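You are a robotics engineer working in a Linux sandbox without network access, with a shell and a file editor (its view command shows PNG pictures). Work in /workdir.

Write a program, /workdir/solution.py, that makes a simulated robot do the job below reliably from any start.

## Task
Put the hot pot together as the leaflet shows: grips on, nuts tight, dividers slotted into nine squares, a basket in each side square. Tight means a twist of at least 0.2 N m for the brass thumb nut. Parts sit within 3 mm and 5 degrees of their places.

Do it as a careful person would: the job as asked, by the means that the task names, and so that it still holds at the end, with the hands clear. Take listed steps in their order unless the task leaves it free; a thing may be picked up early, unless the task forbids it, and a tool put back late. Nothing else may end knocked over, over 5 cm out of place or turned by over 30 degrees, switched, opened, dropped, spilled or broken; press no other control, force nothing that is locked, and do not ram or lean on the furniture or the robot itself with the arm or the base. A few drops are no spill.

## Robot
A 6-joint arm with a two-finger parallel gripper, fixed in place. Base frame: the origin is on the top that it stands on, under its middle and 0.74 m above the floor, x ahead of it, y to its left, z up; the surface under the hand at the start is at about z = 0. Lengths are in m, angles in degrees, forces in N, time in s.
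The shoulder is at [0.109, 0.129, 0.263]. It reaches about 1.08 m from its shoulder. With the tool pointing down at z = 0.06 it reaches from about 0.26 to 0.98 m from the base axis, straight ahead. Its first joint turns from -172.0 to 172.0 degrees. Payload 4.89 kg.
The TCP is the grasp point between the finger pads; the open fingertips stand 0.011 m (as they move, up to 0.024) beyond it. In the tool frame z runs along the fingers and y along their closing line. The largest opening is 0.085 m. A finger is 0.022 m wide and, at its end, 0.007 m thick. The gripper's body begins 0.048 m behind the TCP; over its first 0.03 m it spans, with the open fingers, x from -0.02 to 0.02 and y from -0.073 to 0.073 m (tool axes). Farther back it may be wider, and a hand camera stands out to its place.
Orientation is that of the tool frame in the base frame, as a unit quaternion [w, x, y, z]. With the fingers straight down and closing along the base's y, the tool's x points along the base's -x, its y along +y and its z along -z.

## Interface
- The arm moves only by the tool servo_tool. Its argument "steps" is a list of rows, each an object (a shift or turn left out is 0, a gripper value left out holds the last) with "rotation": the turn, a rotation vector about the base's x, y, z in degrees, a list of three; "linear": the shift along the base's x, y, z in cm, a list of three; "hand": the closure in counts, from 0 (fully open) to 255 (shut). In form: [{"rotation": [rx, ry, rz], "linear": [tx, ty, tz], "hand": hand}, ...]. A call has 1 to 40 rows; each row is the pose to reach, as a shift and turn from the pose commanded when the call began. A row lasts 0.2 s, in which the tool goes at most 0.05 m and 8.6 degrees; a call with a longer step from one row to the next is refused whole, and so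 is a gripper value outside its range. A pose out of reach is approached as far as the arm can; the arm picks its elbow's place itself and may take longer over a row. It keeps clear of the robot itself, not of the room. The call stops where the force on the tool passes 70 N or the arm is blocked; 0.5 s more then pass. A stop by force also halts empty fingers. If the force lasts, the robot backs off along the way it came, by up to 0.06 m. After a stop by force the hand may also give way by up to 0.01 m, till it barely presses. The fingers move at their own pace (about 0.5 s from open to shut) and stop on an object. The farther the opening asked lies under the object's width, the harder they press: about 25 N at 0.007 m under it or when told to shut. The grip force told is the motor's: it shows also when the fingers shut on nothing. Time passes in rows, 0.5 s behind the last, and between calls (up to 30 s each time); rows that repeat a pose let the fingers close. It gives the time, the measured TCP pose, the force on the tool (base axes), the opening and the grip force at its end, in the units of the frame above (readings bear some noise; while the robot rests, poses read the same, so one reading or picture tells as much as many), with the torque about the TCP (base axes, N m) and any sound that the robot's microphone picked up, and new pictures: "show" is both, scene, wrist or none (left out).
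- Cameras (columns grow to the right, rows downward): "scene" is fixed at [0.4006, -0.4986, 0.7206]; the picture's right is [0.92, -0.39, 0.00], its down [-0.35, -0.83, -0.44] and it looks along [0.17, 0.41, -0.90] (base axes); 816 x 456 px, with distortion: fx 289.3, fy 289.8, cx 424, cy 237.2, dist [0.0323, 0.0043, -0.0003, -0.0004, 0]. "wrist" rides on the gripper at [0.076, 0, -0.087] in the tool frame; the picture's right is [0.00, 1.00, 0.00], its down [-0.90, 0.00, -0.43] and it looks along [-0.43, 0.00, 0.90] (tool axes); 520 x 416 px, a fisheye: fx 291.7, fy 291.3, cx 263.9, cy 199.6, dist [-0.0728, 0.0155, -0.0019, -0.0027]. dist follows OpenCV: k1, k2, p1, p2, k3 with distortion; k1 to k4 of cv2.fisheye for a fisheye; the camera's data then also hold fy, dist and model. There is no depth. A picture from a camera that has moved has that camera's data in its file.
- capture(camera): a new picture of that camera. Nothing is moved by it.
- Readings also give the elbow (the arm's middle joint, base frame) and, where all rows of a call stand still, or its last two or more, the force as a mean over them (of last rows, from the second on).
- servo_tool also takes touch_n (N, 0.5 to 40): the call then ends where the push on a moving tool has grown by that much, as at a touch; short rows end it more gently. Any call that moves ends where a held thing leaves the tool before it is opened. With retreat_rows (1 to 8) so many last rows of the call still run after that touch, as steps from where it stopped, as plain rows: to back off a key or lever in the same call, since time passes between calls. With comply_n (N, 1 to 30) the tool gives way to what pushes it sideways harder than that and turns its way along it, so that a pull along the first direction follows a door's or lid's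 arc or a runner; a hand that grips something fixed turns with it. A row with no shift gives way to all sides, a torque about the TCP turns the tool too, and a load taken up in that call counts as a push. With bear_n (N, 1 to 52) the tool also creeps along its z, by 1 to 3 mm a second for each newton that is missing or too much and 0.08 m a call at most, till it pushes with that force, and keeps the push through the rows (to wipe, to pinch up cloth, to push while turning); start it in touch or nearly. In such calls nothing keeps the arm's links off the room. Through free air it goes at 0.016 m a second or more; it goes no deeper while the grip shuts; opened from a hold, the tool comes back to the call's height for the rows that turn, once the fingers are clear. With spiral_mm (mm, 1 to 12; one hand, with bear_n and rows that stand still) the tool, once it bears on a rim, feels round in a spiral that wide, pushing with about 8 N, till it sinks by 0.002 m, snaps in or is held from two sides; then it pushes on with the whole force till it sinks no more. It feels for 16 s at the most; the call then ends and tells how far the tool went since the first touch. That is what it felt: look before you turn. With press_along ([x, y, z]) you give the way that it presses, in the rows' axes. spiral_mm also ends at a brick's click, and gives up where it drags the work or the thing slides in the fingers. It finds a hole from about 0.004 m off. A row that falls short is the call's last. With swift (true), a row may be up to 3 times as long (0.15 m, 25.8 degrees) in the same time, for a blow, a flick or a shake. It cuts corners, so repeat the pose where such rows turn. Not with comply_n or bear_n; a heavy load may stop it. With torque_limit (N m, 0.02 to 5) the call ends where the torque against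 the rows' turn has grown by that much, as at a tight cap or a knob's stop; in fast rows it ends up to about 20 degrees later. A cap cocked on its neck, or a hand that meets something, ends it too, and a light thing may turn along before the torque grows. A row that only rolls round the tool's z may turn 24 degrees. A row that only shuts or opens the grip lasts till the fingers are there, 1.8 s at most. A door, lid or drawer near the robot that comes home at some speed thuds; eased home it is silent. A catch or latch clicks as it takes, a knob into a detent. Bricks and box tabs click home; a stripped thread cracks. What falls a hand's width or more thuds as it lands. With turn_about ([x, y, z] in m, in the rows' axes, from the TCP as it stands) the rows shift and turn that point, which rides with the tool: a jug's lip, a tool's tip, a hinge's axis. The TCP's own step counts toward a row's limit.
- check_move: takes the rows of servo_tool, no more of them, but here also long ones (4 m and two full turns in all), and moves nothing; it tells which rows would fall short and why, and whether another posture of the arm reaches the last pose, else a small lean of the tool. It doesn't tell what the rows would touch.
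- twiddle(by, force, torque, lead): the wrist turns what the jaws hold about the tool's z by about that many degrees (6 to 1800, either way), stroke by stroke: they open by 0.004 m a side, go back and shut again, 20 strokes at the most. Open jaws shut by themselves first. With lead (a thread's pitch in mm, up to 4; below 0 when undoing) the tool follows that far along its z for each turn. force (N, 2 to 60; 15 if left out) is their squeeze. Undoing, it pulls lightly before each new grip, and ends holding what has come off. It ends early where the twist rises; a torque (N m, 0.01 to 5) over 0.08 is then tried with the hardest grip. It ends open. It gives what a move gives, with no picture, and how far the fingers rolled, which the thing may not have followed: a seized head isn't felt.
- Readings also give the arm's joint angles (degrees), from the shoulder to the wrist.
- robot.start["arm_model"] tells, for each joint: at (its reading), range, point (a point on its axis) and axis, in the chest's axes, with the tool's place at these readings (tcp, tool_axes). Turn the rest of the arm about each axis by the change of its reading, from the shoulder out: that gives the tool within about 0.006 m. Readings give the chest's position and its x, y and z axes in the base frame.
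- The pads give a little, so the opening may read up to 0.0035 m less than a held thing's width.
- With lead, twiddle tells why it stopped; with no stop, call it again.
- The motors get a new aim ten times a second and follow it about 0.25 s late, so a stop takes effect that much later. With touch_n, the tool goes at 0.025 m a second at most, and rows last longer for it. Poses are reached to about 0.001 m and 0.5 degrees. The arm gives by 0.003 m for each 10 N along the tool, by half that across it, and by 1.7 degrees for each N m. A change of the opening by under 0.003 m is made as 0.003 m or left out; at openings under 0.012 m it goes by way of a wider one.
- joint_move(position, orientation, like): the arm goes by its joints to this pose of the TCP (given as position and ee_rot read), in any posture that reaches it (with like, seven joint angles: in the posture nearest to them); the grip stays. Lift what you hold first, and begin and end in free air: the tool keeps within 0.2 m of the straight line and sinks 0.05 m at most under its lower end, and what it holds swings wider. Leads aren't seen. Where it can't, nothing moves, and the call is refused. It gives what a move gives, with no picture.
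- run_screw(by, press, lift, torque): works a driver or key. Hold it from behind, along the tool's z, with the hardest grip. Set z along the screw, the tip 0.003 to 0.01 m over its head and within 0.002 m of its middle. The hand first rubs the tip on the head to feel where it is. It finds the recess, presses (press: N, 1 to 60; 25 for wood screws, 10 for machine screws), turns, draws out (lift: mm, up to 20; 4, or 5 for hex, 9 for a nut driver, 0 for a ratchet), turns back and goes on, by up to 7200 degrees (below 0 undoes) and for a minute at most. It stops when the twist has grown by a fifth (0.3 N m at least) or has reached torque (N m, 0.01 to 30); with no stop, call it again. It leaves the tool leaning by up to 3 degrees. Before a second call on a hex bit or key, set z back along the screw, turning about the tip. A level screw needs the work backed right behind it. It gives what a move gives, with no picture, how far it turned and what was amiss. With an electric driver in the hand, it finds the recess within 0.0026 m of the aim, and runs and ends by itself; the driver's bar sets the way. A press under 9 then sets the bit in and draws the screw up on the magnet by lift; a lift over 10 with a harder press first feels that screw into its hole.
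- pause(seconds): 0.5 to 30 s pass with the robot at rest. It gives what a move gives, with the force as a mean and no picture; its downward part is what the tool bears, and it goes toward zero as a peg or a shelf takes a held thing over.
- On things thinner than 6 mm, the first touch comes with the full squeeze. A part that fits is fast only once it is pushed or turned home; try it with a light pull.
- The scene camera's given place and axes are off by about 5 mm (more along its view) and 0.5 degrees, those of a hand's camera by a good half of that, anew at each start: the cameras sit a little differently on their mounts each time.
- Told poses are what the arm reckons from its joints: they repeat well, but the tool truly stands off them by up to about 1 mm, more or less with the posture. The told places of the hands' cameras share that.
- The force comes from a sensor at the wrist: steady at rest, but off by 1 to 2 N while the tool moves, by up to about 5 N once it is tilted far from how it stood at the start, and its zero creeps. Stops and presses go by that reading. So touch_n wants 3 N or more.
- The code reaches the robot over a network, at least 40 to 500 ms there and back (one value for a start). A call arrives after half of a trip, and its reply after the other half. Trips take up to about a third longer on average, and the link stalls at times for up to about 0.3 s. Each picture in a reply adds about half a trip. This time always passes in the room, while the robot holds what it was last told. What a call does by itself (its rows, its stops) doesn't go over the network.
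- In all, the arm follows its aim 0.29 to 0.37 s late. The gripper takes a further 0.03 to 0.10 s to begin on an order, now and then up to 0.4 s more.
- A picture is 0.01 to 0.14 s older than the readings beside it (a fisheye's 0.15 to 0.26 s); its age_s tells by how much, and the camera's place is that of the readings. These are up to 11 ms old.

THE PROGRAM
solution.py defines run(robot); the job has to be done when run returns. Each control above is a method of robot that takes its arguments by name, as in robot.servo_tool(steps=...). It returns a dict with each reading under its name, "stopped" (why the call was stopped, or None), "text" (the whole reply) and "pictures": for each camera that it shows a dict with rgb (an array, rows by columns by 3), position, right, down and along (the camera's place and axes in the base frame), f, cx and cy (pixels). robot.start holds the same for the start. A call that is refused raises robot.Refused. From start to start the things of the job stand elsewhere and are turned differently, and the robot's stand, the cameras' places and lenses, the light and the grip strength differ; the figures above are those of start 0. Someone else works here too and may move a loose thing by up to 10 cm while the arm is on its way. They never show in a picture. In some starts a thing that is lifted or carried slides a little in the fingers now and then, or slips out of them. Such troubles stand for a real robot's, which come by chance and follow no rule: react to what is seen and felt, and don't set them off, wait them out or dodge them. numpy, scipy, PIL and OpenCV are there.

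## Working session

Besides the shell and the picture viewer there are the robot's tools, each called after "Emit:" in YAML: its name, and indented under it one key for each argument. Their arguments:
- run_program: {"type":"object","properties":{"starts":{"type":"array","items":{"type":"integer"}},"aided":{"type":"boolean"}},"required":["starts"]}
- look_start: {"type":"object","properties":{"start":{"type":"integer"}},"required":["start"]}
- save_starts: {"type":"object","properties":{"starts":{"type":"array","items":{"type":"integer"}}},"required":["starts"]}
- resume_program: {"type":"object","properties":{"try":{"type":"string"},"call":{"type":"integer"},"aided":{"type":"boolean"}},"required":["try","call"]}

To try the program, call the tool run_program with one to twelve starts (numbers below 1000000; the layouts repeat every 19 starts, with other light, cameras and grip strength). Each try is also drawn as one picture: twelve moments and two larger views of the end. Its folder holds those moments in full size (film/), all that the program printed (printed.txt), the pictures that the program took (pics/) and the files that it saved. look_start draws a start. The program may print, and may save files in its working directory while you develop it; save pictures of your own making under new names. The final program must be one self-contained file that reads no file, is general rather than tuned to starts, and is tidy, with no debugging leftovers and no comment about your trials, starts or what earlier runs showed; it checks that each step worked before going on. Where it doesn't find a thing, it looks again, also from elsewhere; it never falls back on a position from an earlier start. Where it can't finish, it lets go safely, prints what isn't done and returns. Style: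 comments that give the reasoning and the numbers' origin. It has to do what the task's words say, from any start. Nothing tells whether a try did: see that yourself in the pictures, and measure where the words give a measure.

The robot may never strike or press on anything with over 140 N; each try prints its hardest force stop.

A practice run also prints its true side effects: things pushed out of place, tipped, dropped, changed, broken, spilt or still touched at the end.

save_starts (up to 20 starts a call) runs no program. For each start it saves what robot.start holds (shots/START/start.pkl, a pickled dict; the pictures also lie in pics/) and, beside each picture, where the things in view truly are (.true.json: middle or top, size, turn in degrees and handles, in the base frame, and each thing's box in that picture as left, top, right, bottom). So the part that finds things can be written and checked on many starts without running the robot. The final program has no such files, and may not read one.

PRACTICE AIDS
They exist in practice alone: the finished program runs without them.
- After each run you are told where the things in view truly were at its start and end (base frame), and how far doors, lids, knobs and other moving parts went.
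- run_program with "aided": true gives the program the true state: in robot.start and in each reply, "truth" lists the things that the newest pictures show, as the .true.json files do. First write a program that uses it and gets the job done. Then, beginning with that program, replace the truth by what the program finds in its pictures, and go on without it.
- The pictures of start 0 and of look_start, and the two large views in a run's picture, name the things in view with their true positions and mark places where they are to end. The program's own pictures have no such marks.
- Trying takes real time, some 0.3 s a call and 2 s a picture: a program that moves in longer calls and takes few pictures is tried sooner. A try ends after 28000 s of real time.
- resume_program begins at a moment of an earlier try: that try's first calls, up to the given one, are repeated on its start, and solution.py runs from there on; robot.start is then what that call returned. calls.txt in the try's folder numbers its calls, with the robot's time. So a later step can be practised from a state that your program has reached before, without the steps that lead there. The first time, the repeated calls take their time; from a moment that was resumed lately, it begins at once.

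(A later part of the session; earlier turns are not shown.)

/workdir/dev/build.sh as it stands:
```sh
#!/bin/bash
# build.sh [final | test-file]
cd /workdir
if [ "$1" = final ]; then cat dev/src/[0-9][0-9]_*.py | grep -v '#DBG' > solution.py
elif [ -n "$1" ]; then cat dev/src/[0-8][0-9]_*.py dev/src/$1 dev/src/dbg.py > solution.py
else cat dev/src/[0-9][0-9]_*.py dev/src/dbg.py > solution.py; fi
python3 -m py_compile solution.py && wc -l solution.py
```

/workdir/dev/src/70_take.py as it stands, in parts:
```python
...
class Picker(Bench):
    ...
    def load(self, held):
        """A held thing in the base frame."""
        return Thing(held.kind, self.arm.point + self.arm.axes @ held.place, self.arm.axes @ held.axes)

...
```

```bash
cd /workdir; cat dev/src/60_cell.py dev/src/70_take.py
```

```text
# ---------------------------------------------------------------------------------- the bench

CAMERA = np.array([0.076, 0.0, -0.087])        # the hand camera in the tool's axes
OVER_ALL = 0.40                                # a TCP height that clears even the leaflet
OVER_PARTS = KNOB_TOP + 0.02                   # what travels lower may meet a basket that was moved
LOOSE_KINDS, ROUND_KINDS = ("grip", "nut", "basket"), ("nut", "basket")
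TURNS = np.array([0, 20, -20, 45, -45, 90, -90, 135, -135, 180])    # to try, the smallest first


def apart(a, b):
    return math.hypot(a[0] - b[0], a[1] - b[1])


class Bench:
    """What is known of the things on the table, and moving and looking among them."""

    def __init__(self, robot):
        self.robot = robot
        self.arm = Arm(robot)
        self.pot = self.leaflet = self.rack = None
        self.parts = []            # grips, nuts and baskets that lie on the table
        self.filled = []           # the pot's seats that have their parts
        self.held = None           # in the tool's axes

    def fitted(self, *kinds):
        return [seat.on(self.pot)[0] for seat in self.filled if seat.kind in kinds]

    def blocks(self, but=()):
        things = [self.pot, self.leaflet, self.rack, *self.parts, *self.fitted("basket")]
        return [b for thing in things if thing and thing not in but for b in blocks_of(thing)]

    def balls(self):
        hand = hand_balls(self.arm.opening)
        return np.vstack([hand, load_balls(self.held)]) if self.held else hand

    def way(self, start, goal, balls):
        hang = max((balls[:, 3] - balls[:, :3] @ tool_axes(pose)[2]).max() for pose in (start, goal))
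        return route(start, goal, balls, self.blocks(), OVER_PARTS + hang)

    def travel(self, goals):
        """Goes to the first of these poses that the arm can get to; returns its index."""
        goals = np.array(goals)
        balls = self.balls()
        for index in np.flatnonzero(clearance(goals, balls, self.blocks()) > 0.002):
            rows = self.way(self.arm.pose, goals[index], balls)
            if rows is not None:
                self.arm.follow(rows)
                return index
        raise NoWay("the arm has no free way there")

    def look_at(self, target, away, yaws=None, tilts=(0, 15, 30, 45), easiest_first=False):
        """A picture of a point from `away`, with the first of these tilts and yaws that the arm
        can get to."""
        now = self.arm.pose[3]
        if yaws is None:
            yaws = now + TURNS
        elif easiest_first:
            yaws = sorted(yaws, key=lambda yaw: abs(wrap(yaw - now)))
        goals = []
        for tilt, yaw in itertools.product(tilts, yaws):
            # The camera looks 25 degrees ahead of the fingers, which hide the picture's lower
            # half; so the target is put 10 degrees above the picture's middle.
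            pose = make_pose(target, yaw, tilt - 15.0)
            sight = heading(yaw) * math.sin(math.radians(tilt)) - UP * math.cos(math.radians(tilt))
            goals.append(shifted(pose, -away * sight - tool_axes(pose) @ CAMERA))
        self.travel(goals)
        return self.arm.look()

    def look_round(self, point):
        """Four pictures from above a point, which show the table to about 0.55 m round it."""
        swing = posture(make_pose(point, 0.0)[None])[1][0]
        views = []
        for turn in (-135, -45, 45, 135):
            self.travel([make_pose(point, swing + turn)])
            views.append(self.arm.look())
        return views

    def survey(self):
        """Finds the pot, the leaflet and the parts, and the true mount of the hand camera."""
        self.arm.straight(make_pose([*self.arm.point[:2], OVER_ALL], *self.arm.pose[3:]))
        self.arm.jaws(0.085)
        views = self.find_pot()
        for _, place, yaw in spot_leaflets(views, self.pot.place)[:1]:
            self.leaflet = upright("leaflet", place, yaw)

        # Pictures from two heights tell the camera's shift on its mount from its tilt, and those
        # with the pot far to one side tell its roll. As told, the camera is 3 mm off, and the
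        # grips' holes have 0.6 mm of play. The room to stand aside is along the leaflet.
        facing = self.leaflet.yaw if self.leaflet else bearing(self.pot.place)
        stations = [(turn, side) for turn, sides in ((0, (-1, 0, 1)), (180, (1, 0, -1))) for side in sides]
        for turn, side in stations:
            spot = self.pot.point([0, 0, 0.06]) + 0.2 * side * heading(facing + 90.0)
            try:
                views.append(self.look_at(spot, 0.28, facing + turn + TURNS, (15, 0, 30)))
            except NoWay:
                continue           # the other stations will do
        self.pot, share, self.arm.mount = fit(views, self.pot, ON_TABLE, (12, 6, 3, 2), calibrate=True)
        note('calib', self.pot, share, self.arm.mount[:3] * 1e3, np.degrees(self.arm.mount[3:]), self.leaflet)  #DBG
        self.arm.find_bias()
        note('bias', self.arm.bias * 1e3)  #DBG
        if share < 0.45:
            raise Trouble("the pot's outline does not fit the pictures")
        self.update_parts(views, self.pot.place, 0.62)

    def find_pot(self):
        """A pot in plain sight scores over 0.5, other things under 0.45. The arm only moves over
        a sure one, or else over the best ones that it saw from where it started."""
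        room = (SHOULDER, 0.9)
        found = spot_pots([View(self.robot.capture(camera="scene")["pictures"]["scene"])], *room)
        if not found or found[0][0] < 0.55:
            found = sorted(found + spot_pots(self.look_round(self.arm.point), *room), key=lambda f: -f[0])
        for _, place, _ in found[:4]:
            views = self.look_round(place + OVER_ALL * UP)
            for score, place, yaw in spot_pots(views, place, 0.35)[:1]:
                note('pot', score, found[0][0])  #DBG
                if score > 0.5:
                    self.pot = upright("pot", place, yaw)
                    return views
        raise Trouble("the pot was not found")

    def update_parts(self, views, centre, half):
        """Takes over what these pictures show within `half` of a point, and forgets things that
        they ought to show there but do not."""
        def in_sight(thing):
            top = thing.point([0, 0, PATCHES[thing.kind][1]])[None, None]
            return apart(thing.place, centre) < half - 0.01 and any(
                np.isfinite(view.read(view.rgb[..., 0], top)).all() for view in views)

        fixed = [b for thing in (self.pot, self.leaflet) if thing for b in blocks_of(thing)]
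        if not self.rack or apart(self.rack.place, centre) < half:
            for _, place, _ in spot_parts(views, "rack", centre, half, fixed)[:1]:
                self.rack = upright("rack", place, self.rack.yaw if self.rack else 0.0)
        if self.rack:
            fixed.append(block(self.rack.place, 0.0, 0.0, 0.0, RACK_TOP, 0.1))
        for kind in LOOSE_KINDS:
            in_place = [part.point(BODIES[kind]) for part in self.fitted(kind)]
            found = spot_parts([view.without(in_place) for view in views], kind, centre, half, fixed)
            note('spot', kind, [(round(s, 2), *p[:2].round(3).tolist(), int(y)) for s, p, y in found])  #DBG
            seen = [upright(kind, place, yaw) for _, place, yaw in found]
            self.parts = seen + [part for part in self.parts if part.kind != kind or not (
                in_sight(part) or any(apart(part.place, other.place) < 0.025 for other in seen))]
        note('rack', self.rack)  #DBG

    def search(self, found):
        """Looks over the table round the pot, piece by piece, till `found()` holds."""
        for radius, turn in itertools.product((0.3, 0.5), range(0, 360, 45)):
            if found():
                return
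            spot = self.pot.point(radius * heading(turn + 45 * radius))
            if distance(spot, STAND + (blocks_of(self.leaflet) if self.leaflet else [])) < 0.03:
                continue
            try:
                self.update_parts([self.look_at(spot, 0.38)], spot, 0.25)
            except NoWay:
                continue           # out of the arm's reach; the other pieces overlap it
        if not found():
            raise Trouble("it is nowhere to be seen on the table")


# ---------------------------------------------------------------------------------- taking things

# Where each kind is pinched: the height on it, and how far the fingertips go past that point. On
# flat things this leaves them 3 to 4 mm over the table.
PINCH = {"grip": (0.010, 0.0055), "nut": (0.011, 0.0055), "basket": (0.094, 0.013), "divider": (0.046, 0.012)}
HOVER = 0.07                                   # from here the open jaws frame a thing in the picture

# The pads leave a thing free along its x. It may also slide downward in them, and pivot a little.
IN_JAWS = spread(0.005, 0.001, 0.00002, 0.2, 0.02, 0.7)
SLIDING = spread(0.0002, 0.0002, 0.005, 0.3, 1.0, 0.7)


class Grasp:
    def __init__(self, thing, turn, pitch, width, opening, cost):
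        height, past = PINCH[thing.kind]
        if height < 0.02:
            height += 0.009 * abs(math.sin(math.radians(pitch)))     # a leaning pad's corner dips
        yaw = thing.yaw + turn
        pinch = make_pose(thing.point([0, 0, height]), yaw, pitch)
        self.pose = shifted(pinch, (past - finger_reach(width)) * tool_axes(pinch)[:, 2])
        self.turn, self.pitch, self.width, self.opening, self.cost = turn, pitch, width, opening, cost
        self.thing = thing
        self.posed = upright(thing.kind, thing.place, yaw) if thing.kind in ROUND_KINDS else thing

    def on(self, thing):
        return Grasp(thing, self.turn, self.pitch, self.width, self.opening, self.cost)


def grasps(thing):
    """Ways to take a thing. Leaning gains reach and gets round neighbours; it costs more towards
    the camera's side, where the camera comes low and sees the thing at a slant."""
    leans = {0: 0.0, -15: 1.0, -30: 2.0, 15: 2.0, -45: 3.5, 30: 4.0}
    if thing.kind == "divider":
        leans = {-20: 0.0, -30: 1.0}           # so that the camera sees its near end
        jaws = [(0, 0.002, 0.016, 0.0)]
    elif thing.kind == "grip":
        jaws = [(0, 2 * GRIP_HALF[1], 0.046, 0.0), (90, 2 * GRIP_HALF[0], 0.085, 3.0)]
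    else:
        width = 2 * (NUT_RADIUS if thing.kind == "nut" else KNOB_RADIUS)
        jaws = [(turn, width, 0.042, 0.0) for turn in range(0, 180, 15)]
    return [Grasp(thing, turn + flip, pitch, width, opening, cost + leans[pitch])
            for turn, width, opening, cost in jaws for flip in (0, 180) for pitch in leans]


def in_tool(thing, pose):
    axes = tool_axes(pose)
    return Thing(thing.kind, (thing.place - pose[:3]) @ axes, axes.T @ thing.axes)


def tool_pose(held, seat):
    """The tool pose that brings a held thing onto its seat."""
    axes = seat.axes @ held.axes.T
    return pose_of(seat.place - axes @ held.place, axes)


class Picker(Bench):
    """Takes things from the table and keeps track of how they lie in the jaws."""

    def turning(self, poses):
        """How far the wrist has to turn to each pose, in half turns."""
        now = to_polar(self.arm.pose)[3]
        return np.array([abs(to_polar(pose)[3] - now) for pose in poses]) / 180.0

    def seat_costs(self, held, opening, seats):
        """For each of these seats, how awkward it is to bring a thing held like this there."""
        poses = np.array([tool_pose(held, seat) for seat in seats])
        balls = hand_balls(opening)
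        body = balls[balls[:, 2] < -0.03]
        gaps = np.min([clearance(poses, body, self.blocks()), clearance(poses, balls, self.blocks(but=[self.pot])),
                       clearance(raised(poses, 0.09), balls, self.blocks())], axis=0)
        return np.where(gaps > 0.001, 100.0 * np.maximum(0.0, 0.02 - gaps) + self.turning(poses), np.inf)

    def best_grasp(self, things, seats, blocks_for):
        """The easiest grasp on any of these things with which it can also be put in place."""
        options = []
        for thing in things:
            blocks = blocks_for(thing)
            for opening, group in itertools.groupby(grasps(thing), lambda grasp: grasp.opening):
                group = list(group)
                poses = np.array([grasp.pose for grasp in group])
                gaps = np.min([clearance(raised(poses, lift), hand_balls(opening), blocks)
                               for lift in (0.0, HOVER / 2, HOVER, 0.13)], axis=0)
                costs = 250.0 * np.maximum(0.0, 0.015 - gaps) + self.turning(poses)
                options += [(grasp.cost + cost, grasp) for grasp, cost, gap in zip(group, costs, gaps) if gap > 0.002]
        for _, grasp in sorted(options, key=lambda option: option[0]):
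            held = in_tool(grasp.posed, grasp.pose)
            if not seats or np.isfinite(self.seat_costs(held, grasp.width + 0.012, seats)).any():
                return grasp
        return None

    def close_on(self, grasp):
        """Comes down from the hover pose, shuts the jaws and checks what they hold by its width."""
        if self.arm.feel(grasp.pose, 8.0, pace=0.005):
            self.arm.straight(raised(self.arm.pose, HOVER))
            raise Trouble(f"the hand met something on its way down to the {grasp.thing.kind}")
        self.arm.settle_on(grasp.pose)
        self.width = self.arm.jaws(0.0)
        note('grasp', grasp.thing, grasp.turn, grasp.pitch, self.width, self.arm.pose)  #DBG
        if not -min(0.004, grasp.width / 2) < self.width - grasp.width < 0.003:
            self.arm.jaws(grasp.opening)
            self.arm.straight(raised(grasp.pose, HOVER))
            raise Trouble(f"the jaws shut to {self.width * 1000:.1f} mm, which is no {grasp.thing.kind}")
        # The pads bring the thing into their middle and into line with them.
        held = in_tool(grasp.posed, self.arm.pose)
        planned = in_tool(grasp.posed, grasp.pose)
        self.held = Thing(held.kind, held.place * [1, 0, 1], planned.axes)

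    def fetch_part(self, kind, seats):
        """Picks up a grip, a nut or a basket. Since things may be moved at any time, it is looked
        at from above with its neighbours, and once more between the open jaws."""
        def of_kind():
            return [part for part in self.parts if part.kind == kind]

        def choose():
            return self.best_grasp(of_kind(), seats, lambda part: self.blocks(but=[part]))

        looked = None
        for _ in range(10):
            self.search(of_kind)
            grasp = choose()
            spot = (grasp.thing if grasp else of_kind()[0]).place
            if looked is None or apart(spot, looked) > 0.03:
                yaws = grasp.pose[3] + TURNS if grasp else None
                self.update_parts([self.look_at(spot, 0.33, yaws)], spot, 0.2)
                looked = spot
                continue
            if not grasp:
                raise Trouble(f"no {kind} lies where the hand can take it")
            self.arm.jaws(grasp.opening)
            self.travel([raised(grasp.pose, HOVER)])
            seen, share, _ = fit([self.arm.look()], grasp.posed, ON_TABLE, (14, 6, 3))
            note('hover', seen, share, (seen.place - grasp.thing.place) * 1e3)  #DBG
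            if share < 0.4:
                looked = None
                continue
            grasp.thing.place = seen.place * [1, 1, 0]
            if kind not in ROUND_KINDS:
                grasp.thing.axes = level_axes(seen.yaw)
            if apart(seen.place, spot) < 0.006:
                self.close_on(grasp.on(grasp.thing))
                self.parts.remove(grasp.thing)
                self.held = self.seen_in_jaws(self.arm.look(), IN_JAWS)[0]
                self.arm.straight(raised(self.arm.pose, 0.11))
                return
        raise Trouble(f"no {kind} was seen plainly enough to take it")

    def find_dividers(self):
        """The dividers in the rack, each with whether its slots are up."""
        for _ in range(4):
            self.search(lambda: self.rack)
            aim = self.rack
            self.arm.jaws(0.085)
            view = self.look_at(aim.place + RACK_TOP * UP, 0.28, aim.yaw + np.array([0, 180, 90, -90]),
                                easiest_first=True)
            self.update_parts([view], aim.place, 0.2)
            if not self.rack:
                continue
            dividers = []
            for _, place, yaw in spot_dividers([view], self.rack.place):
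                divider = upright("divider", place + (RACK_TOP - DIVIDER_HEIGHT) * UP, yaw)
                shift, plain = divider_shift(view, divider)
                divider = divider.moved(np.array([shift, 0, 0, 0, 0, 0]))
                note('divider', divider, plain, slot_depth(view, divider))  #DBG
                if plain > 0.3:
                    dividers.append((divider, slot_depth(view, divider) > 0.2))    # about 0.5 or 0
            if dividers:
                self.rack = upright("rack", self.rack.place, dividers[0][0].yaw)
                if apart(self.rack.place, aim.place) < 0.03 and abs(wrap(self.rack.yaw - aim.yaw, 90.0)) < 20:
                    return dividers
        raise Trouble("no dividers were seen in the rack")

    def take_divider(self, grasp):
        """Tells whether the divider was still in its place."""
        self.arm.jaws(grasp.opening)
        self.travel([raised(grasp.pose, HOVER)])
        shift, plain = divider_shift(self.arm.look(), grasp.thing, ends=(near_end(grasp.thing, self.arm.axes),))
        note('hover', shift * 1e3, plain)  #DBG
        if plain < 0.3 or abs(shift) > 0.004:
            return False
        self.close_on(grasp)
        return True

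    def fetch_divider(self, slots_up, seats):
        for _ in range(4):
            dividers = self.find_dividers()
            wanted = [divider for divider, up in dividers if up == slots_up]
            if not wanted:
                raise Trouble(f"the rack holds no divider with its slots {'up' if slots_up else 'down'}")

            def blocks_for(divider):
                return self.blocks(but=[self.rack]) + [
                    b for other, _ in dividers if other is not divider for b in blocks_of(other)]

            grasp = self.best_grasp(wanted, seats, blocks_for)
            if not grasp:
                raise Trouble("the dividers stand out of reach")
            if self.take_divider(grasp):
                self.arm.straight(raised(self.arm.pose, 0.11))
                return
        raise Trouble("the dividers did not stay where they were seen")

    def load(self, held):
        """A held thing in the base frame."""
        return Thing(held.kind, self.arm.point + self.arm.axes @ held.place, self.arm.axes @ held.axes)

    def seen_in_jaws(self, view, leeway, lower=0.0):
        """How the held thing lies by this picture, and how well that fits. Where it fits badly,
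        what was thought before stands."""
        if abs(self.held.axes[1, 0]) > 0.7:                # held by its ends
            leeway = leeway[[1, 0, 2, 4, 3, 5]]
        load = self.load(self.held)
        load.place[2] -= lower
        seen, share, _ = fit([view], load, leeway, (10, 5, 2))
        seen = in_tool(seen, self.arm.pose)
        pivot = Rotation.from_matrix(seen.axes @ self.held.axes.T).as_rotvec() * [0, 1, 0]
        note('load', seen.kind, lower, (seen.place - self.held.place) * 1e3, np.degrees(pivot[1]), share)  #DBG
        if share < 0.4:
            return self.held, 0.0
        return Thing(seen.kind, seen.place * [1, 0, 1], Rotation.from_rotvec(pivot).as_matrix() @ self.held.axes), share

    def see_slide(self, view):
        """Follows a held grip that has slid down in the jaws."""
        seen, _ = max((self.seen_in_jaws(view, SLIDING, lower) for lower in (0.0, 0.005)), key=lambda fitted: fitted[1])
        if np.linalg.norm(seen.place - self.held.place) > 0.001:
            note('SLID')  #DBG
            self.held = seen


def near_end(divider, axes):
    """The sign of the divider's end that lies on the camera's side of the tool."""
    return int(np.sign(divider.axes[:, 0] @ axes[:, 0]))
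```

```bash
cd /workdir; cat dev/src/80_put.py dev/src/90_job.py dev/src/dbg.py; cat dev/plan.py dev/runlib.py dev/ed.py dev/log.sh
```

```text
# ---------------------------------------------------------------------------------- fitting

NUT_REST = 0.0775                              # the nut slides this low on the stud before it bites

# The height of a thing's foot from which it is felt down, with room for a slide in the jaws.
LEAD_IN = {"grip": STUD_TOP + 0.012, "nut": STUD_TOP + 0.012, "divider": RIM_TOP + 0.016, "basket": RIM_TOP + 0.016}
# So close to its seat's height a thing can't be standing on an edge any more, and may have slid
# by as much. A grip may slide by more than that, so the camera has to follow it.
NEARLY_DOWN = {"grip": 0.003, "nut": 0.005, "divider": 0.018, "basket": 0.022}


class Seat:
    """A part's place in the pot's own axes, and the turns in which it fits there."""

    def __init__(self, kind, place, turns, slots_up=False):
        self.kind, self.place, self.turns, self.slots_up = kind, np.array(place), turns, slots_up

    def on(self, pot):
        return [upright(self.kind, pot.point(self.place), pot.yaw + turn) for turn in self.turns]


class Fitter(Picker):
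    """Puts held things in their places on the pot."""

    def see_pot(self, views):
        """Follows the pot, which slides when it is worked on; tells whether the pictures fit it."""
        pot, share, _ = fit(views, self.pot, ON_TABLE)
        note('pot', pot, share, (pot.place - self.pot.place) * 1e3)  #DBG
        if share < 0.4 or apart(pot.place, self.pot.place) > 0.015:
            return False
        self.pot.place, self.pot.axes = pot.place * [1, 1, 0], level_axes(pot.yaw)
        return True

    def look_into_pot(self, *yaws):
        """Measures the pot from above its middle. The camera's errors drop out between opposite
        yaws, and also with the one yaw that the hand will have at work."""
        away = 0.31 if self.held and self.held.kind == "basket" else 0.26
        for _ in range(3):
            views = [self.look_at(self.pot.point([0, 0, 0.06]), away, yaw + TURNS, (15, 0, 30)) for yaw in yaws]
            if self.see_pot(views):
                return views
            for _, place, turn in spot_pots(views, self.pot.place, 0.15)[:1]:
                pot = upright(self.pot.kind, place, self.pot.yaw + wrap(turn - self.pot.yaw, 180.0))
                self.pot = fit(views, pot, ON_TABLE, (14, 6, 3))[0]
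        raise Trouble("the pot is not where it was")

    def pot_stands(self, view):
        """Checks the pot in a picture from just over a seat. Over a lug too little of it shows
        for a measurement, but enough to tell that it was moved."""
        if self.held.kind in ("divider", "basket"):
            return self.see_pot([view])
        pot, share, _ = fit([view], self.pot, ON_TABLE)
        note('pot stands', share, (pot.place - self.pot.place) * 1e3)  #DBG
        return share > 0.4 and apart(pot.place, self.pot.place) < 0.008

    def press_down(self, height):
        """Feels straight down to a little under a height, and tells whether it met anything. A
        brush with a chamfer on the way doesn't end it."""
        for _ in range(3):
            before = self.arm.point[2]
            if not self.arm.feel(make_pose([*self.arm.point[:2], height - 0.007], *self.arm.pose[3:]), 6.0):
                return False
            note('lowered', (self.arm.point[2] - height) * 1e3, self.arm.reading['ft_force'])  #DBG
            if self.arm.point[2] < height + 0.002 or before - self.arm.point[2] < 0.003:
                break
        return True

    def lower(self, seat):
        """Feels the held thing down to its seat, and round for it if it stands on an edge."""
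        def height():
            return tool_pose(self.held, seat)[2]

        for on_edge in (False, True):
            if on_edge:
                self.arm.servo([{}] * 5, bear_n=10.0, spiral_mm=2.5, press_along=[0, 0, -1])
                note('spiral', (self.arm.pose - tool_pose(self.held, seat))[:3] * 1e3, [l for l in self.arm.reading['text'].split('\n') if 'went' in l])  #DBG
                self.arm.straight(raised(self.arm.pose, 0.001))
            if not self.press_down(height()):
                return False
            if seat.kind == "grip" and self.arm.point[2] > height() + NEARLY_DOWN[seat.kind]:
                self.see_slide(self.arm.look())
            if self.arm.point[2] < height() + NEARLY_DOWN[seat.kind]:
                return True
        return False

    def put(self, seat):
        """Brings the held thing onto its seat, and still holds it."""
        lift = LEAD_IN[seat.kind] - seat.place[2]
        for again in range(4):
            costs = self.seat_costs(self.held, self.width + 0.012, seat.on(self.pot))
            choice = costs.argmin()
            if costs[choice] == np.inf:
                raise Trouble(f"the hand cannot get to the {seat.kind}'s place")

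            def lead_in():
                return raised(tool_pose(self.held, seat.on(self.pot)[choice]), lift)

            if again:
                self.look_into_pot(lead_in()[3])
            self.travel([lead_in()])
            view = self.arm.look()
            if not again and not self.pot_stands(view):
                continue
            if seat.kind == "grip":
                self.see_slide(view)
            self.arm.settle_on(lead_in())
            if self.lower(seat.on(self.pot)[choice]):
                return
            self.arm.straight(raised(self.arm.pose, lead_in()[2] - self.arm.point[2]))
        raise Trouble(f"the {seat.kind} does not go into its place")

    def let_go(self):
        """Opens just far enough to come free, and backs away upward."""
        self.held = None
        self.arm.jaws(min(0.085, max(self.width + 0.010, 0.014)))
        self.arm.straight(raised(self.arm.pose, HOVER))

    def top_is_at(self, point):
        """Presses lightly on a point with a fingertip, and tells whether it is met at its height."""
        self.arm.jaws(0.0)
        taps = [make_pose(point - 0.003 * heading(yaw + 90.0) + finger_reach(0.0) * UP, yaw)
                for yaw in self.arm.pose[3] + TURNS]
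        tap = taps[self.travel([raised(tap, 0.035) for tap in taps])]
        met = self.press_down(tap[2]) and abs(self.arm.point[2] - tap[2]) < 0.0025
        self.arm.straight(raised(tap, HOVER))
        return met

    def sits(self, seat):
        """Checks a part that was just let go of, by sight or by touch."""
        wanted = seat.on(self.pot)[0]
        if seat.kind == "divider":
            return self.top_is_at(wanted.point([0, 0, DIVIDER_HEIGHT]))
        if seat.kind == "nut":
            return True            # taking it anew to turn it will tell
        if seat.kind == "basket":
            wanted.kind = "knob"   # the steel cup hardly shows against the pot
        seen, share, _ = fit([self.arm.look()], wanted, ON_TABLE, (10, 5, 2))
        note('sits', seat.kind, share, (seen.place - wanted.place) * 1e3)  #DBG
        return share > 0.35 and apart(seen.place, wanted.place) < 0.002

    def tighten(self, seat):
        """Turns down the nut that sits on this stud. It runs 5.5 mm on a 1 mm thread, after up to
        a turn to catch it. The stop at 0.25 N m is a quarter more than is asked and about all
        that a weak grip holds; fingers that slip on the tight nut still work it a little tighter."""
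        grasps = [Grasp(nut, 0, 0, 2 * NUT_RADIUS, 0.036, 0.0) for nut in seat.on(self.pot)]
        grasps.sort(key=lambda grasp: self.turning([grasp.pose])[0])
        self.arm.jaws(grasps[0].opening)
        grasp = grasps[self.travel([raised(grasp.pose, HOVER) for grasp in grasps])]
        self.close_on(grasp)
        self.held = None
        lowest = grasp.pose[2] - (NUT_REST + NUT_HEIGHT - NUT_TOP)
        for torque in [0.25] * 8 + [0.22] * 3:
            lead = 1.0 if self.arm.point[2] > lowest + 0.0015 else 0.01    # no lower than the nut goes
            stop = self.arm.take(self.robot.twiddle(by=720, force=15, torque=torque, lead=lead))["stopped"] or ""
            note('twiddle', self.arm.pose[2:4] * [1e3, 1], [l for l in self.arm.reading['text'].split('\n')[12:]], [(t['centre'], t['yaw']) for t in self.arm.reading.get('truth', []) if 'nut' in t['name'] and t['centre'][2] > 0.05])  #DBG
            if "torque" in stop:
                self.arm.take(self.robot.twiddle(by=90, force=15, torque=0.32, lead=0.01))
                note('twiddle', [l for l in self.arm.reading['text'].split('\n')[12:]])  #DBG
                break
            if self.arm.point[2] < lowest - 0.001:
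                self.arm.straight(raised(self.arm.pose, lowest - self.arm.point[2]))
        self.arm.straight(raised(self.arm.pose, HOVER))
        if "torque" not in stop or not self.top_is_at(self.pot.point([*seat.place[:2], NUT_TOP])):
            raise Trouble("the nut does not come tight on its grip")


# ---------------------------------------------------------------------------------- the job

ANY_TURN = range(0, 360, 15)
SEATS = ([Seat("grip", [side * STUD_X, 0.0, LUG_TOP], (90, -90)) for side in (1, -1)]
         + [Seat("nut", [side * STUD_X, 0.0, NUT_REST], ANY_TURN) for side in (1, -1)]
         + [Seat("divider", [0.0, side * SLOT_X, POT_FLOOR], (0, 180), slots_up=True) for side in (1, -1)]
         + [Seat("divider", [side * SLOT_X, 0.0, POT_FLOOR], (90, -90)) for side in (1, -1)]
         + [Seat("basket", SQUARE_X * heading(turn) + POT_FLOOR * UP, ANY_TURN) for turn in (0.0, 90.0, 180.0, 270.0)])


class Job(Fitter):
    def fill(self, seat):
        if not self.held:
            if seat.kind in ("grip", "nut"):
                self.look_into_pot(self.arm.pose[3], self.arm.pose[3] + 180.0)
            if seat.kind == "divider":
                self.fetch_divider(seat.slots_up, seat.on(self.pot))
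            else:
                self.fetch_part(seat.kind, seat.on(self.pot))
        self.put(seat)
        self.let_go()
        if not self.sits(seat):
            raise Trouble("it does not sit")
        if seat.kind == "grip":
            self.pot.kind = POT_KINDS[POT_KINDS.index(self.pot.kind) + 1]
        if seat.kind == "nut":
            self.tighten(seat)
        self.filled.append(seat)


def run(robot):
    job = Job(robot)
    job.survey()
    for seat in SEATS:
        note('==', seat.kind)  #DBG
        for _ in range(3):
            try:
                job.fill(seat)
                break
            except Dropped:
                print(f"{seat.kind}: dropped")
                job.held = None
                spot = job.arm.point * [1, 1, 0]
                job.arm.straight(raised(job.arm.pose, 0.08))
                job.arm.jaws(0.085)
                for turn in (0, 90, 180, 270):
                    job.look_at(spot + 0.03 * UP, 0.3, turn + TURNS, (25, 10, 0))
                return
            except Trouble as trouble:
                print(f"{seat.kind}: {trouble}")
                note('TROUBLE', trouble)  #DBG
                job.arm.look()
        else:
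            return
    job.look_into_pot(job.arm.pose[3])

_LOG = open('log.txt', 'w')
_ROBOT = {'n': 0, 'clock': 0}
def _fmt(x):
    if isinstance(x, Thing):
        return f"{x.kind}[{x.place[0]*1e3:.1f},{x.place[1]*1e3:.1f},{x.place[2]*1e3:.1f} yaw {x.yaw:.2f} tilt {np.degrees(x.axes[2,0]):.1f},{np.degrees(x.axes[2,1]):.1f}]"
    if isinstance(x, (float, np.floating)): return f"{x:.4g}"
    if isinstance(x, np.ndarray): return np.array2string(x, precision=4 if np.abs(x).max(initial=0) < 1.5 else 2, suppress_small=True, max_line_width=300)
    if isinstance(x, (list, tuple)): return '(' + ' '.join(_fmt(y) for y in x) + ')'
    return str(x)
def note(*a):
    _LOG.write(f"[{_ROBOT['n']} {_ROBOT['clock']}] " + ' '.join(_fmt(x) for x in a) + '\n'); _LOG.flush()
class _Spy:
    def __init__(s, r): s._r = r; s.start = r.start; s.Refused = r.Refused; s.calls = []
    def __getattr__(s, name):
        f = getattr(s._r, name)
        def g(**kw):
            r = f(**kw); _ROBOT['n'] += 1; _ROBOT['clock'] = r.get('clock', _ROBOT['clock'])
            s.calls.append((_ROBOT['n'], name, kw, {k: ({c: {a: b for a, b in p.items() if a != 'rgb'} for c, p in v.items()} if k == 'pictures' else v) for k, v in r.items()}))
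            if r.get('stopped'): note('  STOP', name, r['stopped'].replace('the force on the tool changed by as much as was asked','touch').split('; the commanded')[0], r.get('position'), r.get('ft_force'), r.get('opening'))
            snd = [l for l in r['text'].split('\n') if 'sound' in l or 'heard' in l]
            if snd: note('  SOUND', snd)
            return r
        return g
_run = run
def run(robot):
    import pickle, time
    spy = _Spy(robot); t = time.process_time()
    try: _run(spy)
    finally:
        note('cpu', time.process_time() - t); pickle.dump(spy.calls, open('calls.pkl', 'wb'))
"""kinematic dry run of the planner on the true layouts"""
exec(open('/workdir/dev/lib.py').read())
exec(open('/workdir/dev/src/90_job.py').read())
def note(*a): pass
class FakeArm:
    def __init__(s,p): s.pose=make_pose(p,0.0); s.opening=0.085; s.len=0; s.mount=np.zeros(6)
    point=property(lambda s:s.pose[:3]); axes=property(lambda s:tool_axes(s.pose))
    def follow(s,rows,**k):
        assert posture(rows)[0].min()>-0.012,'reach'
        s.len+=len(rows); s.pose=rows[-1].copy(); s.pose[3]=wrap(s.pose[3]); return False
    def straight(s,g): s.follow(np.array([g]))
    def jaws(s,o): s.opening=o; return o
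    def look(s): return None
def layout(k,rng=None):
    T=truth(k); st=pickle.load(open(f'/workdir/shots/{k}/start.pkl','rb'))
    J=json.load(open('/workdir/dev/layouts.json'))[str(k)]
    j=Job.__new__(Job); j.arm=FakeArm([*st['position'][:2],0.4]); j.held=None; j.filled=[]
    j.pot=upright('pot',J['pot'][:2]+[0],J['pot'][2]); j.leaflet=upright('leaflet',J['leaflet'][:2]+[0],J['leaflet'][2]); j.rack=upright('rack',J['rack'][:2]+[0],J['rack'][2])
    j.parts=[upright(kind,p[:2]+[0],p[2]) for kind in LOOSE_KINDS for p in J[kind]]
    return j
def dry(j):
    bad=[]; info=[]
    j.look_round(j.pot.place+OVER_ALL*UP)
    divs=[(j.rack.moved(np.array([0,y,0.01,0,0,0])),i<2) for i,y in enumerate((-.06,-.02,.02,.06))]
    for d,_ in divs: d.kind='divider'
    for seat in SEATS:
        try:
            seats=seat.on(j.pot)
            if seat.kind in('grip','nut'):
                for y in (j.arm.pose[3],j.arm.pose[3]+180): j.look_at(j.pot.point([0,0,.06]),0.26,y+TURNS,(15,0,30))
            if seat.kind=='divider':
                j.look_at(j.rack.place+RACK_TOP*UP,0.28,j.rack.yaw+np.array([0,180,90,-90]),easiest_first=True)
                g=j.best_grasp([d for d,u in divs if u==seat.slots_up],seats,lambda d:j.blocks(but=[j.rack])+[b for o,_ in divs if o is not d for b in blocks_of(o)])
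                if not g: raise Trouble('no grasp')
                divs=[x for x in divs if x[0] is not g.thing]
            else:
                ch=lambda: j.best_grasp([p for p in j.parts if p.kind==seat.kind],seats,lambda p:j.blocks(but=[p]))
                g=ch()
                if not g: raise Trouble('no grasp')
                j.look_at(g.thing.place,0.33,g.pose[3]+TURNS); g=ch()
            info.append(f'{g.pitch}'+('e' if seat.kind=='grip' and g.turn%180 else ''))
            j.arm.jaws(g.opening); j.travel([raised(g.pose,HOVER)]); j.arm.straight(g.pose); j.width=j.arm.jaws(g.width)
            if seat.kind!='divider': j.parts.remove(g.thing)
            j.held=in_tool(g.posed,g.pose); j.arm.straight(raised(g.pose,0.11))
            c=j.seat_costs(j.held,j.width+0.012,seats)
            goal=tool_pose(j.held,seats[c.argmin()]); j.travel([raised(goal,LEAD_IN[seat.kind]-seat.place[2])]); j.arm.straight(goal); j.let_go()
            j.filled.append(seat)
        except (Trouble,AssertionError) as t:
            bad.append(f'{seat.kind}: {t} @{sys.exc_info()[2].tb_lineno}'); j.held=None
    return info,bad
if __name__=='__main__':
    for k in map(int,sys.argv[1:] or range(19)):
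        t=time.time(); j=layout(k); info,bad=dry(j); print(k,' '.join(info),j.arm.len,bad,round(time.time()-t))
exec(open('/workdir/dev/lib.py').read())
def mount_of(run):
    l=[x for x in open(f'/workdir/runs/{run}/log.txt') if 'calib' in x][0]
    a=re.findall(r'\[([-\d. e]+)\]',l.split('calib')[1]); m=np.array(a[0].split(),float)*1e-3; r=np.radians(np.array(a[1].split(),float)); return np.r_[m,r]
class Run:
    def __init__(s,run):
        if not os.path.isdir(f'/workdir/runs/{run}'): run=os.path.basename(sorted(glob.glob(f'/workdir/runs/*_start{run}'))[-1])
        s.run=run; s.calls=pickle.load(open(f'/workdir/runs/{run}/calls.pkl','rb')); s.by={c[0]:c for c in s.calls}
        try: s.mount=mount_of(run)
        except Exception: s.mount=np.zeros(6)
        ns=[c[0] for c in s.calls if 'wrist' in (c[3].get('pictures') or {})]
        s.png=dict(zip(ns,pics(run)[1:]))
    def arm(s,n):
        class R: start=s.by[n][3]
        a=Arm(R); a.mount=s.mount; return a
    def view(s,n): return view_of(s.png[n],s.by[n][3]['opening'],s.mount)
    def img(s,n):
        im=cv2.imread(s.png[n]); cv2.putText(im,str(n),(230,410),0,0.7,(0,255,255),2); return im
    def truth(s,n,name=''): return [(t['name'],t['centre'],t['yaw'],t['tilt']) for t in s.by[n][3].get('truth',[]) if name in t['name']]
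    def show(s,ns,cols=3):
        tile([s.img(n) for n in ns if n in s.png],cols)
    def last(s,k,upto=10**9): return [n for n in s.png if n<=upto][-k:]
def drawfit(r,n,t,S=2,reach=3,box=(0,0,520,330)):
    v=r.view(n); x0,y0,w,h=box
    im=cv2.resize(r.img(n)[y0:y0+h,x0:x0+w],None,fx=S,fy=S,interpolation=cv2.INTER_CUBIC)
    pts,edges,nor,_=trace(v,t,reach)
    f=lambda u:tuple(np.round(((u-[x0,y0]+.5)*S-.5)*16).astype(int))
    for u in v.project(t.point(OUTLINES[t.kind][0]((v.place-t.place)@t.axes)[:,0])): cv2.circle(im,f(u),12,(255,255,0),-1,cv2.LINE_AA,4)
    miss=((v.project(t.point(pts))-edges)*nor).sum(1)
    for u,m in zip(edges,miss): cv2.circle(im,f(u),24,(0,0,255) if abs(m)<1 else (255,0,255),-1,cv2.LINE_AA,4)
    return im
def sub(f,a,b):
    f='/workdir/dev/src/'+f
    s=open(f).read(); assert s.count(a)==1,(f,a,s.count(a)); open(f,'w').write(s.replace(a,b))
def between(f,a,b,new):
    f='/workdir/dev/src/'+f
    s=open(f).read(); assert s.count(a)==1,(f,a,s.count(a)); i=s.index(a); j=s.index(b,i) if b else len(s)
    open(f,'w').write(s[:i]+new+s[j:])
#!/bin/bash
# log.sh start [grep pattern]
d=$(ls -d /workdir/runs/*_start$1 | tail -1)
grep -v 'spot \|rack rack' $d/log.txt | grep -E "${2:-.}" | cut -c1-${3:-200}
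```

```bash
cd /workdir; dev/build.sh; grep -l "left the tool" runs/01[6-9]*/log.txt | while read f; do echo $f; grep -B3 "left the tool" $f | cut -c1-220; done; cat dev/layouts.json | python3 -c "
import json,sys
J=json.load(sys.stdin)
for k,v in J.items(): print(k,[round(x,2) for x in v['pot']],[round(x,2) for x in v['leaflet']],[round(x,2) for x in v['rack']])"
```

```text
1471 solution.py
runs/016_start0/log.txt
[60 145.2] load grip [-0.2235 -0.0001  0.0019] 0.0003638 1
[63 152.3] pot pot with one grip[579.6,-307.2,0.1 yaw 0.29 tilt 0.0,-0.0] 0.9363 [ 0.2335 -0.1028  0.0509]
[63 152.3] load grip [-0.2138  0.1379  0.0014] -0.003461 0.9239
[64 154.4]   STOP servo_tool stopped in row 6: the held thing left the tool (0.4344 -0.3076 0.1438) (0.9 -0.2 -0.3) 0
[64 154.4]   SOUND (heard: thud)
[64 154.4] TROUBLE a move ended early: stopped in row 6: the held thing left the tool; the commanded pose is now the measured one
runs/018_start10/log.txt
[105 385.7] hover nut[1004.5,-381.9,-0.0 yaw -209.09 tilt -0.0,0.0] 0.9375 [-2.05  2.32 -0.  ]
[111 397.3] grasp nut[1004.5,-381.9,-0.0 yaw 0.00 tilt 0.0,0.0] 165 -30 0.026 [   1.     -0.38    0.03 -194.77  -29.87]
[112 398.4] load nut [-0.124  -0.1207 -0.0714] 5.445e-05 0.7619
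[114 403.2]   STOP servo_tool stopped in row 12: the held thing left the tool (0.6616 -0.2303 0.1857) (1 0.7 0.7) 0
[114 403.2]   SOUND (heard: thud, thud)
[114 403.2] TROUBLE a move ended early: stopped in row 12: the held thing left the tool; the commanded pose is now the measured one
runs/018_start7/log.txt
[263 923.2] hover basket[195.9,868.2,0.0 yaw -149.99 tilt 0.0,-0.0] 0.8864 [ 0.4382 -0.0213  0.0367]
[269 935.4] grasp basket[195.9,868.2,0.0 yaw 0.00 tilt 0.0,0.0] 210 0 0.0159 [   0.2     0.87    0.11 -150.2    -0.03]
[270 936.6] load basket [ 0.2009  0.2322 -0.0006] -0.001014 0.9231
[271 938.2]   STOP servo_tool stopped in row 5: the held thing left the tool (0.1959 0.8674 0.2041) (-0.5 -0.2 -0.2) 0
[271 938.2] TROUBLE a move ended early: stopped in row 5: the held thing left the tool; the commanded pose is now the measured one
runs/018_start9/log.txt
[282 1083.9] divider divider[399.1,68.3,10.0 yaw 43.50 tilt 0.0,0.0] 0.8702 -0.003697
[285 1093.2] hover -0.625 0.9228
[291 1106.5] grasp divider[399.1,68.3,10.0 yaw 43.50 tilt 0.0,0.0] 0 -20 0.002 [  0.4    0.07   0.07  43.39 -20.21]
[292 1108.2]   STOP servo_tool stopped in row 5: the held thing left the tool (0.401 0.0726 0.1712) (-0.7 1.5 -0.3) 0
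[292 1108.2] TROUBLE a move ended early: stopped in row 5: the held thing left the tool; the commanded pose is now the measured one
0 [0.58, -0.31, 0.26] [0.56, -0.51, -84.0] [0.88, -0.21, -102.0]
1 [0.34, -0.55, 77.75] [0.53, -0.42, 0.0] [0.27, -0.22, 1.5]
2 [0.51, -0.24, -220.73] [0.81, -0.1, 45.0] [0.42, 0.15, 9.0]
3 [0.3, -0.49, 87.13] [0.49, -0.56, 6.0] [0.27, -0.17, -183.0]
4 [0.31, -0.49, 89.94] [0.52, -0.4, 0.0] [0.39, -0.14, 0.0]
5 [0.54, -0.2, 27.24] [0.68, -0.03, 45.0] [0.37, 0.07, 49.5]
6 [0.32, -0.54, -257.54] [0.49, -0.56, -3.0] [0.31, -0.21, 19.5]
7 [0.27, 0.57, 19.31] [0.04, 0.56, -174.0] [0.33, 0.23, 24.0]
8 [0.52, -0.18, 40.08] [0.76, -0.04, 45.0] [0.38, 0.11, 52.0]
9 [0.53, -0.15, -220.16] [0.68, -0.07, 45.0] [0.33, 0.13, 43.5]
10 [0.56, -0.16, 63.14] [0.82, -0.1, 45.0] [0.37, 0.08, 83.0]
11 [0.56, -0.17, 58.72] [0.76, -0.07, 45.0] [0.36, 0.03, 53.0]
12 [0.3, -0.41, 15.78] [0.51, -0.46, 0.0] [0.36, -0.12, 2.5]
13 [0.31, -0.49, 5.56] [0.52, -0.4, 3.0] [0.27, -0.13, 24.0]
14 [0.61, 0.19, 44.33] [0.74, 0.12, -45.0] [0.79, 0.49, -21.0]
15 [0.33, -0.44, 89.83] [0.5, -0.45, 0.0] [0.32, -0.09, 0.0]
16 [0.2, 0.56, 9.93] [0.52, 0.54, 0.0] [0.29, 0.92, -182.5]
17 [0.3, -0.45, 89.91] [0.52, -0.47, 0.0] [0.4, -0.11, -13.0]
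18 [0.34, -0.47, 89.36] [0.49, -0.49, -3.0] [0.32, -0.15, 0.0]
```

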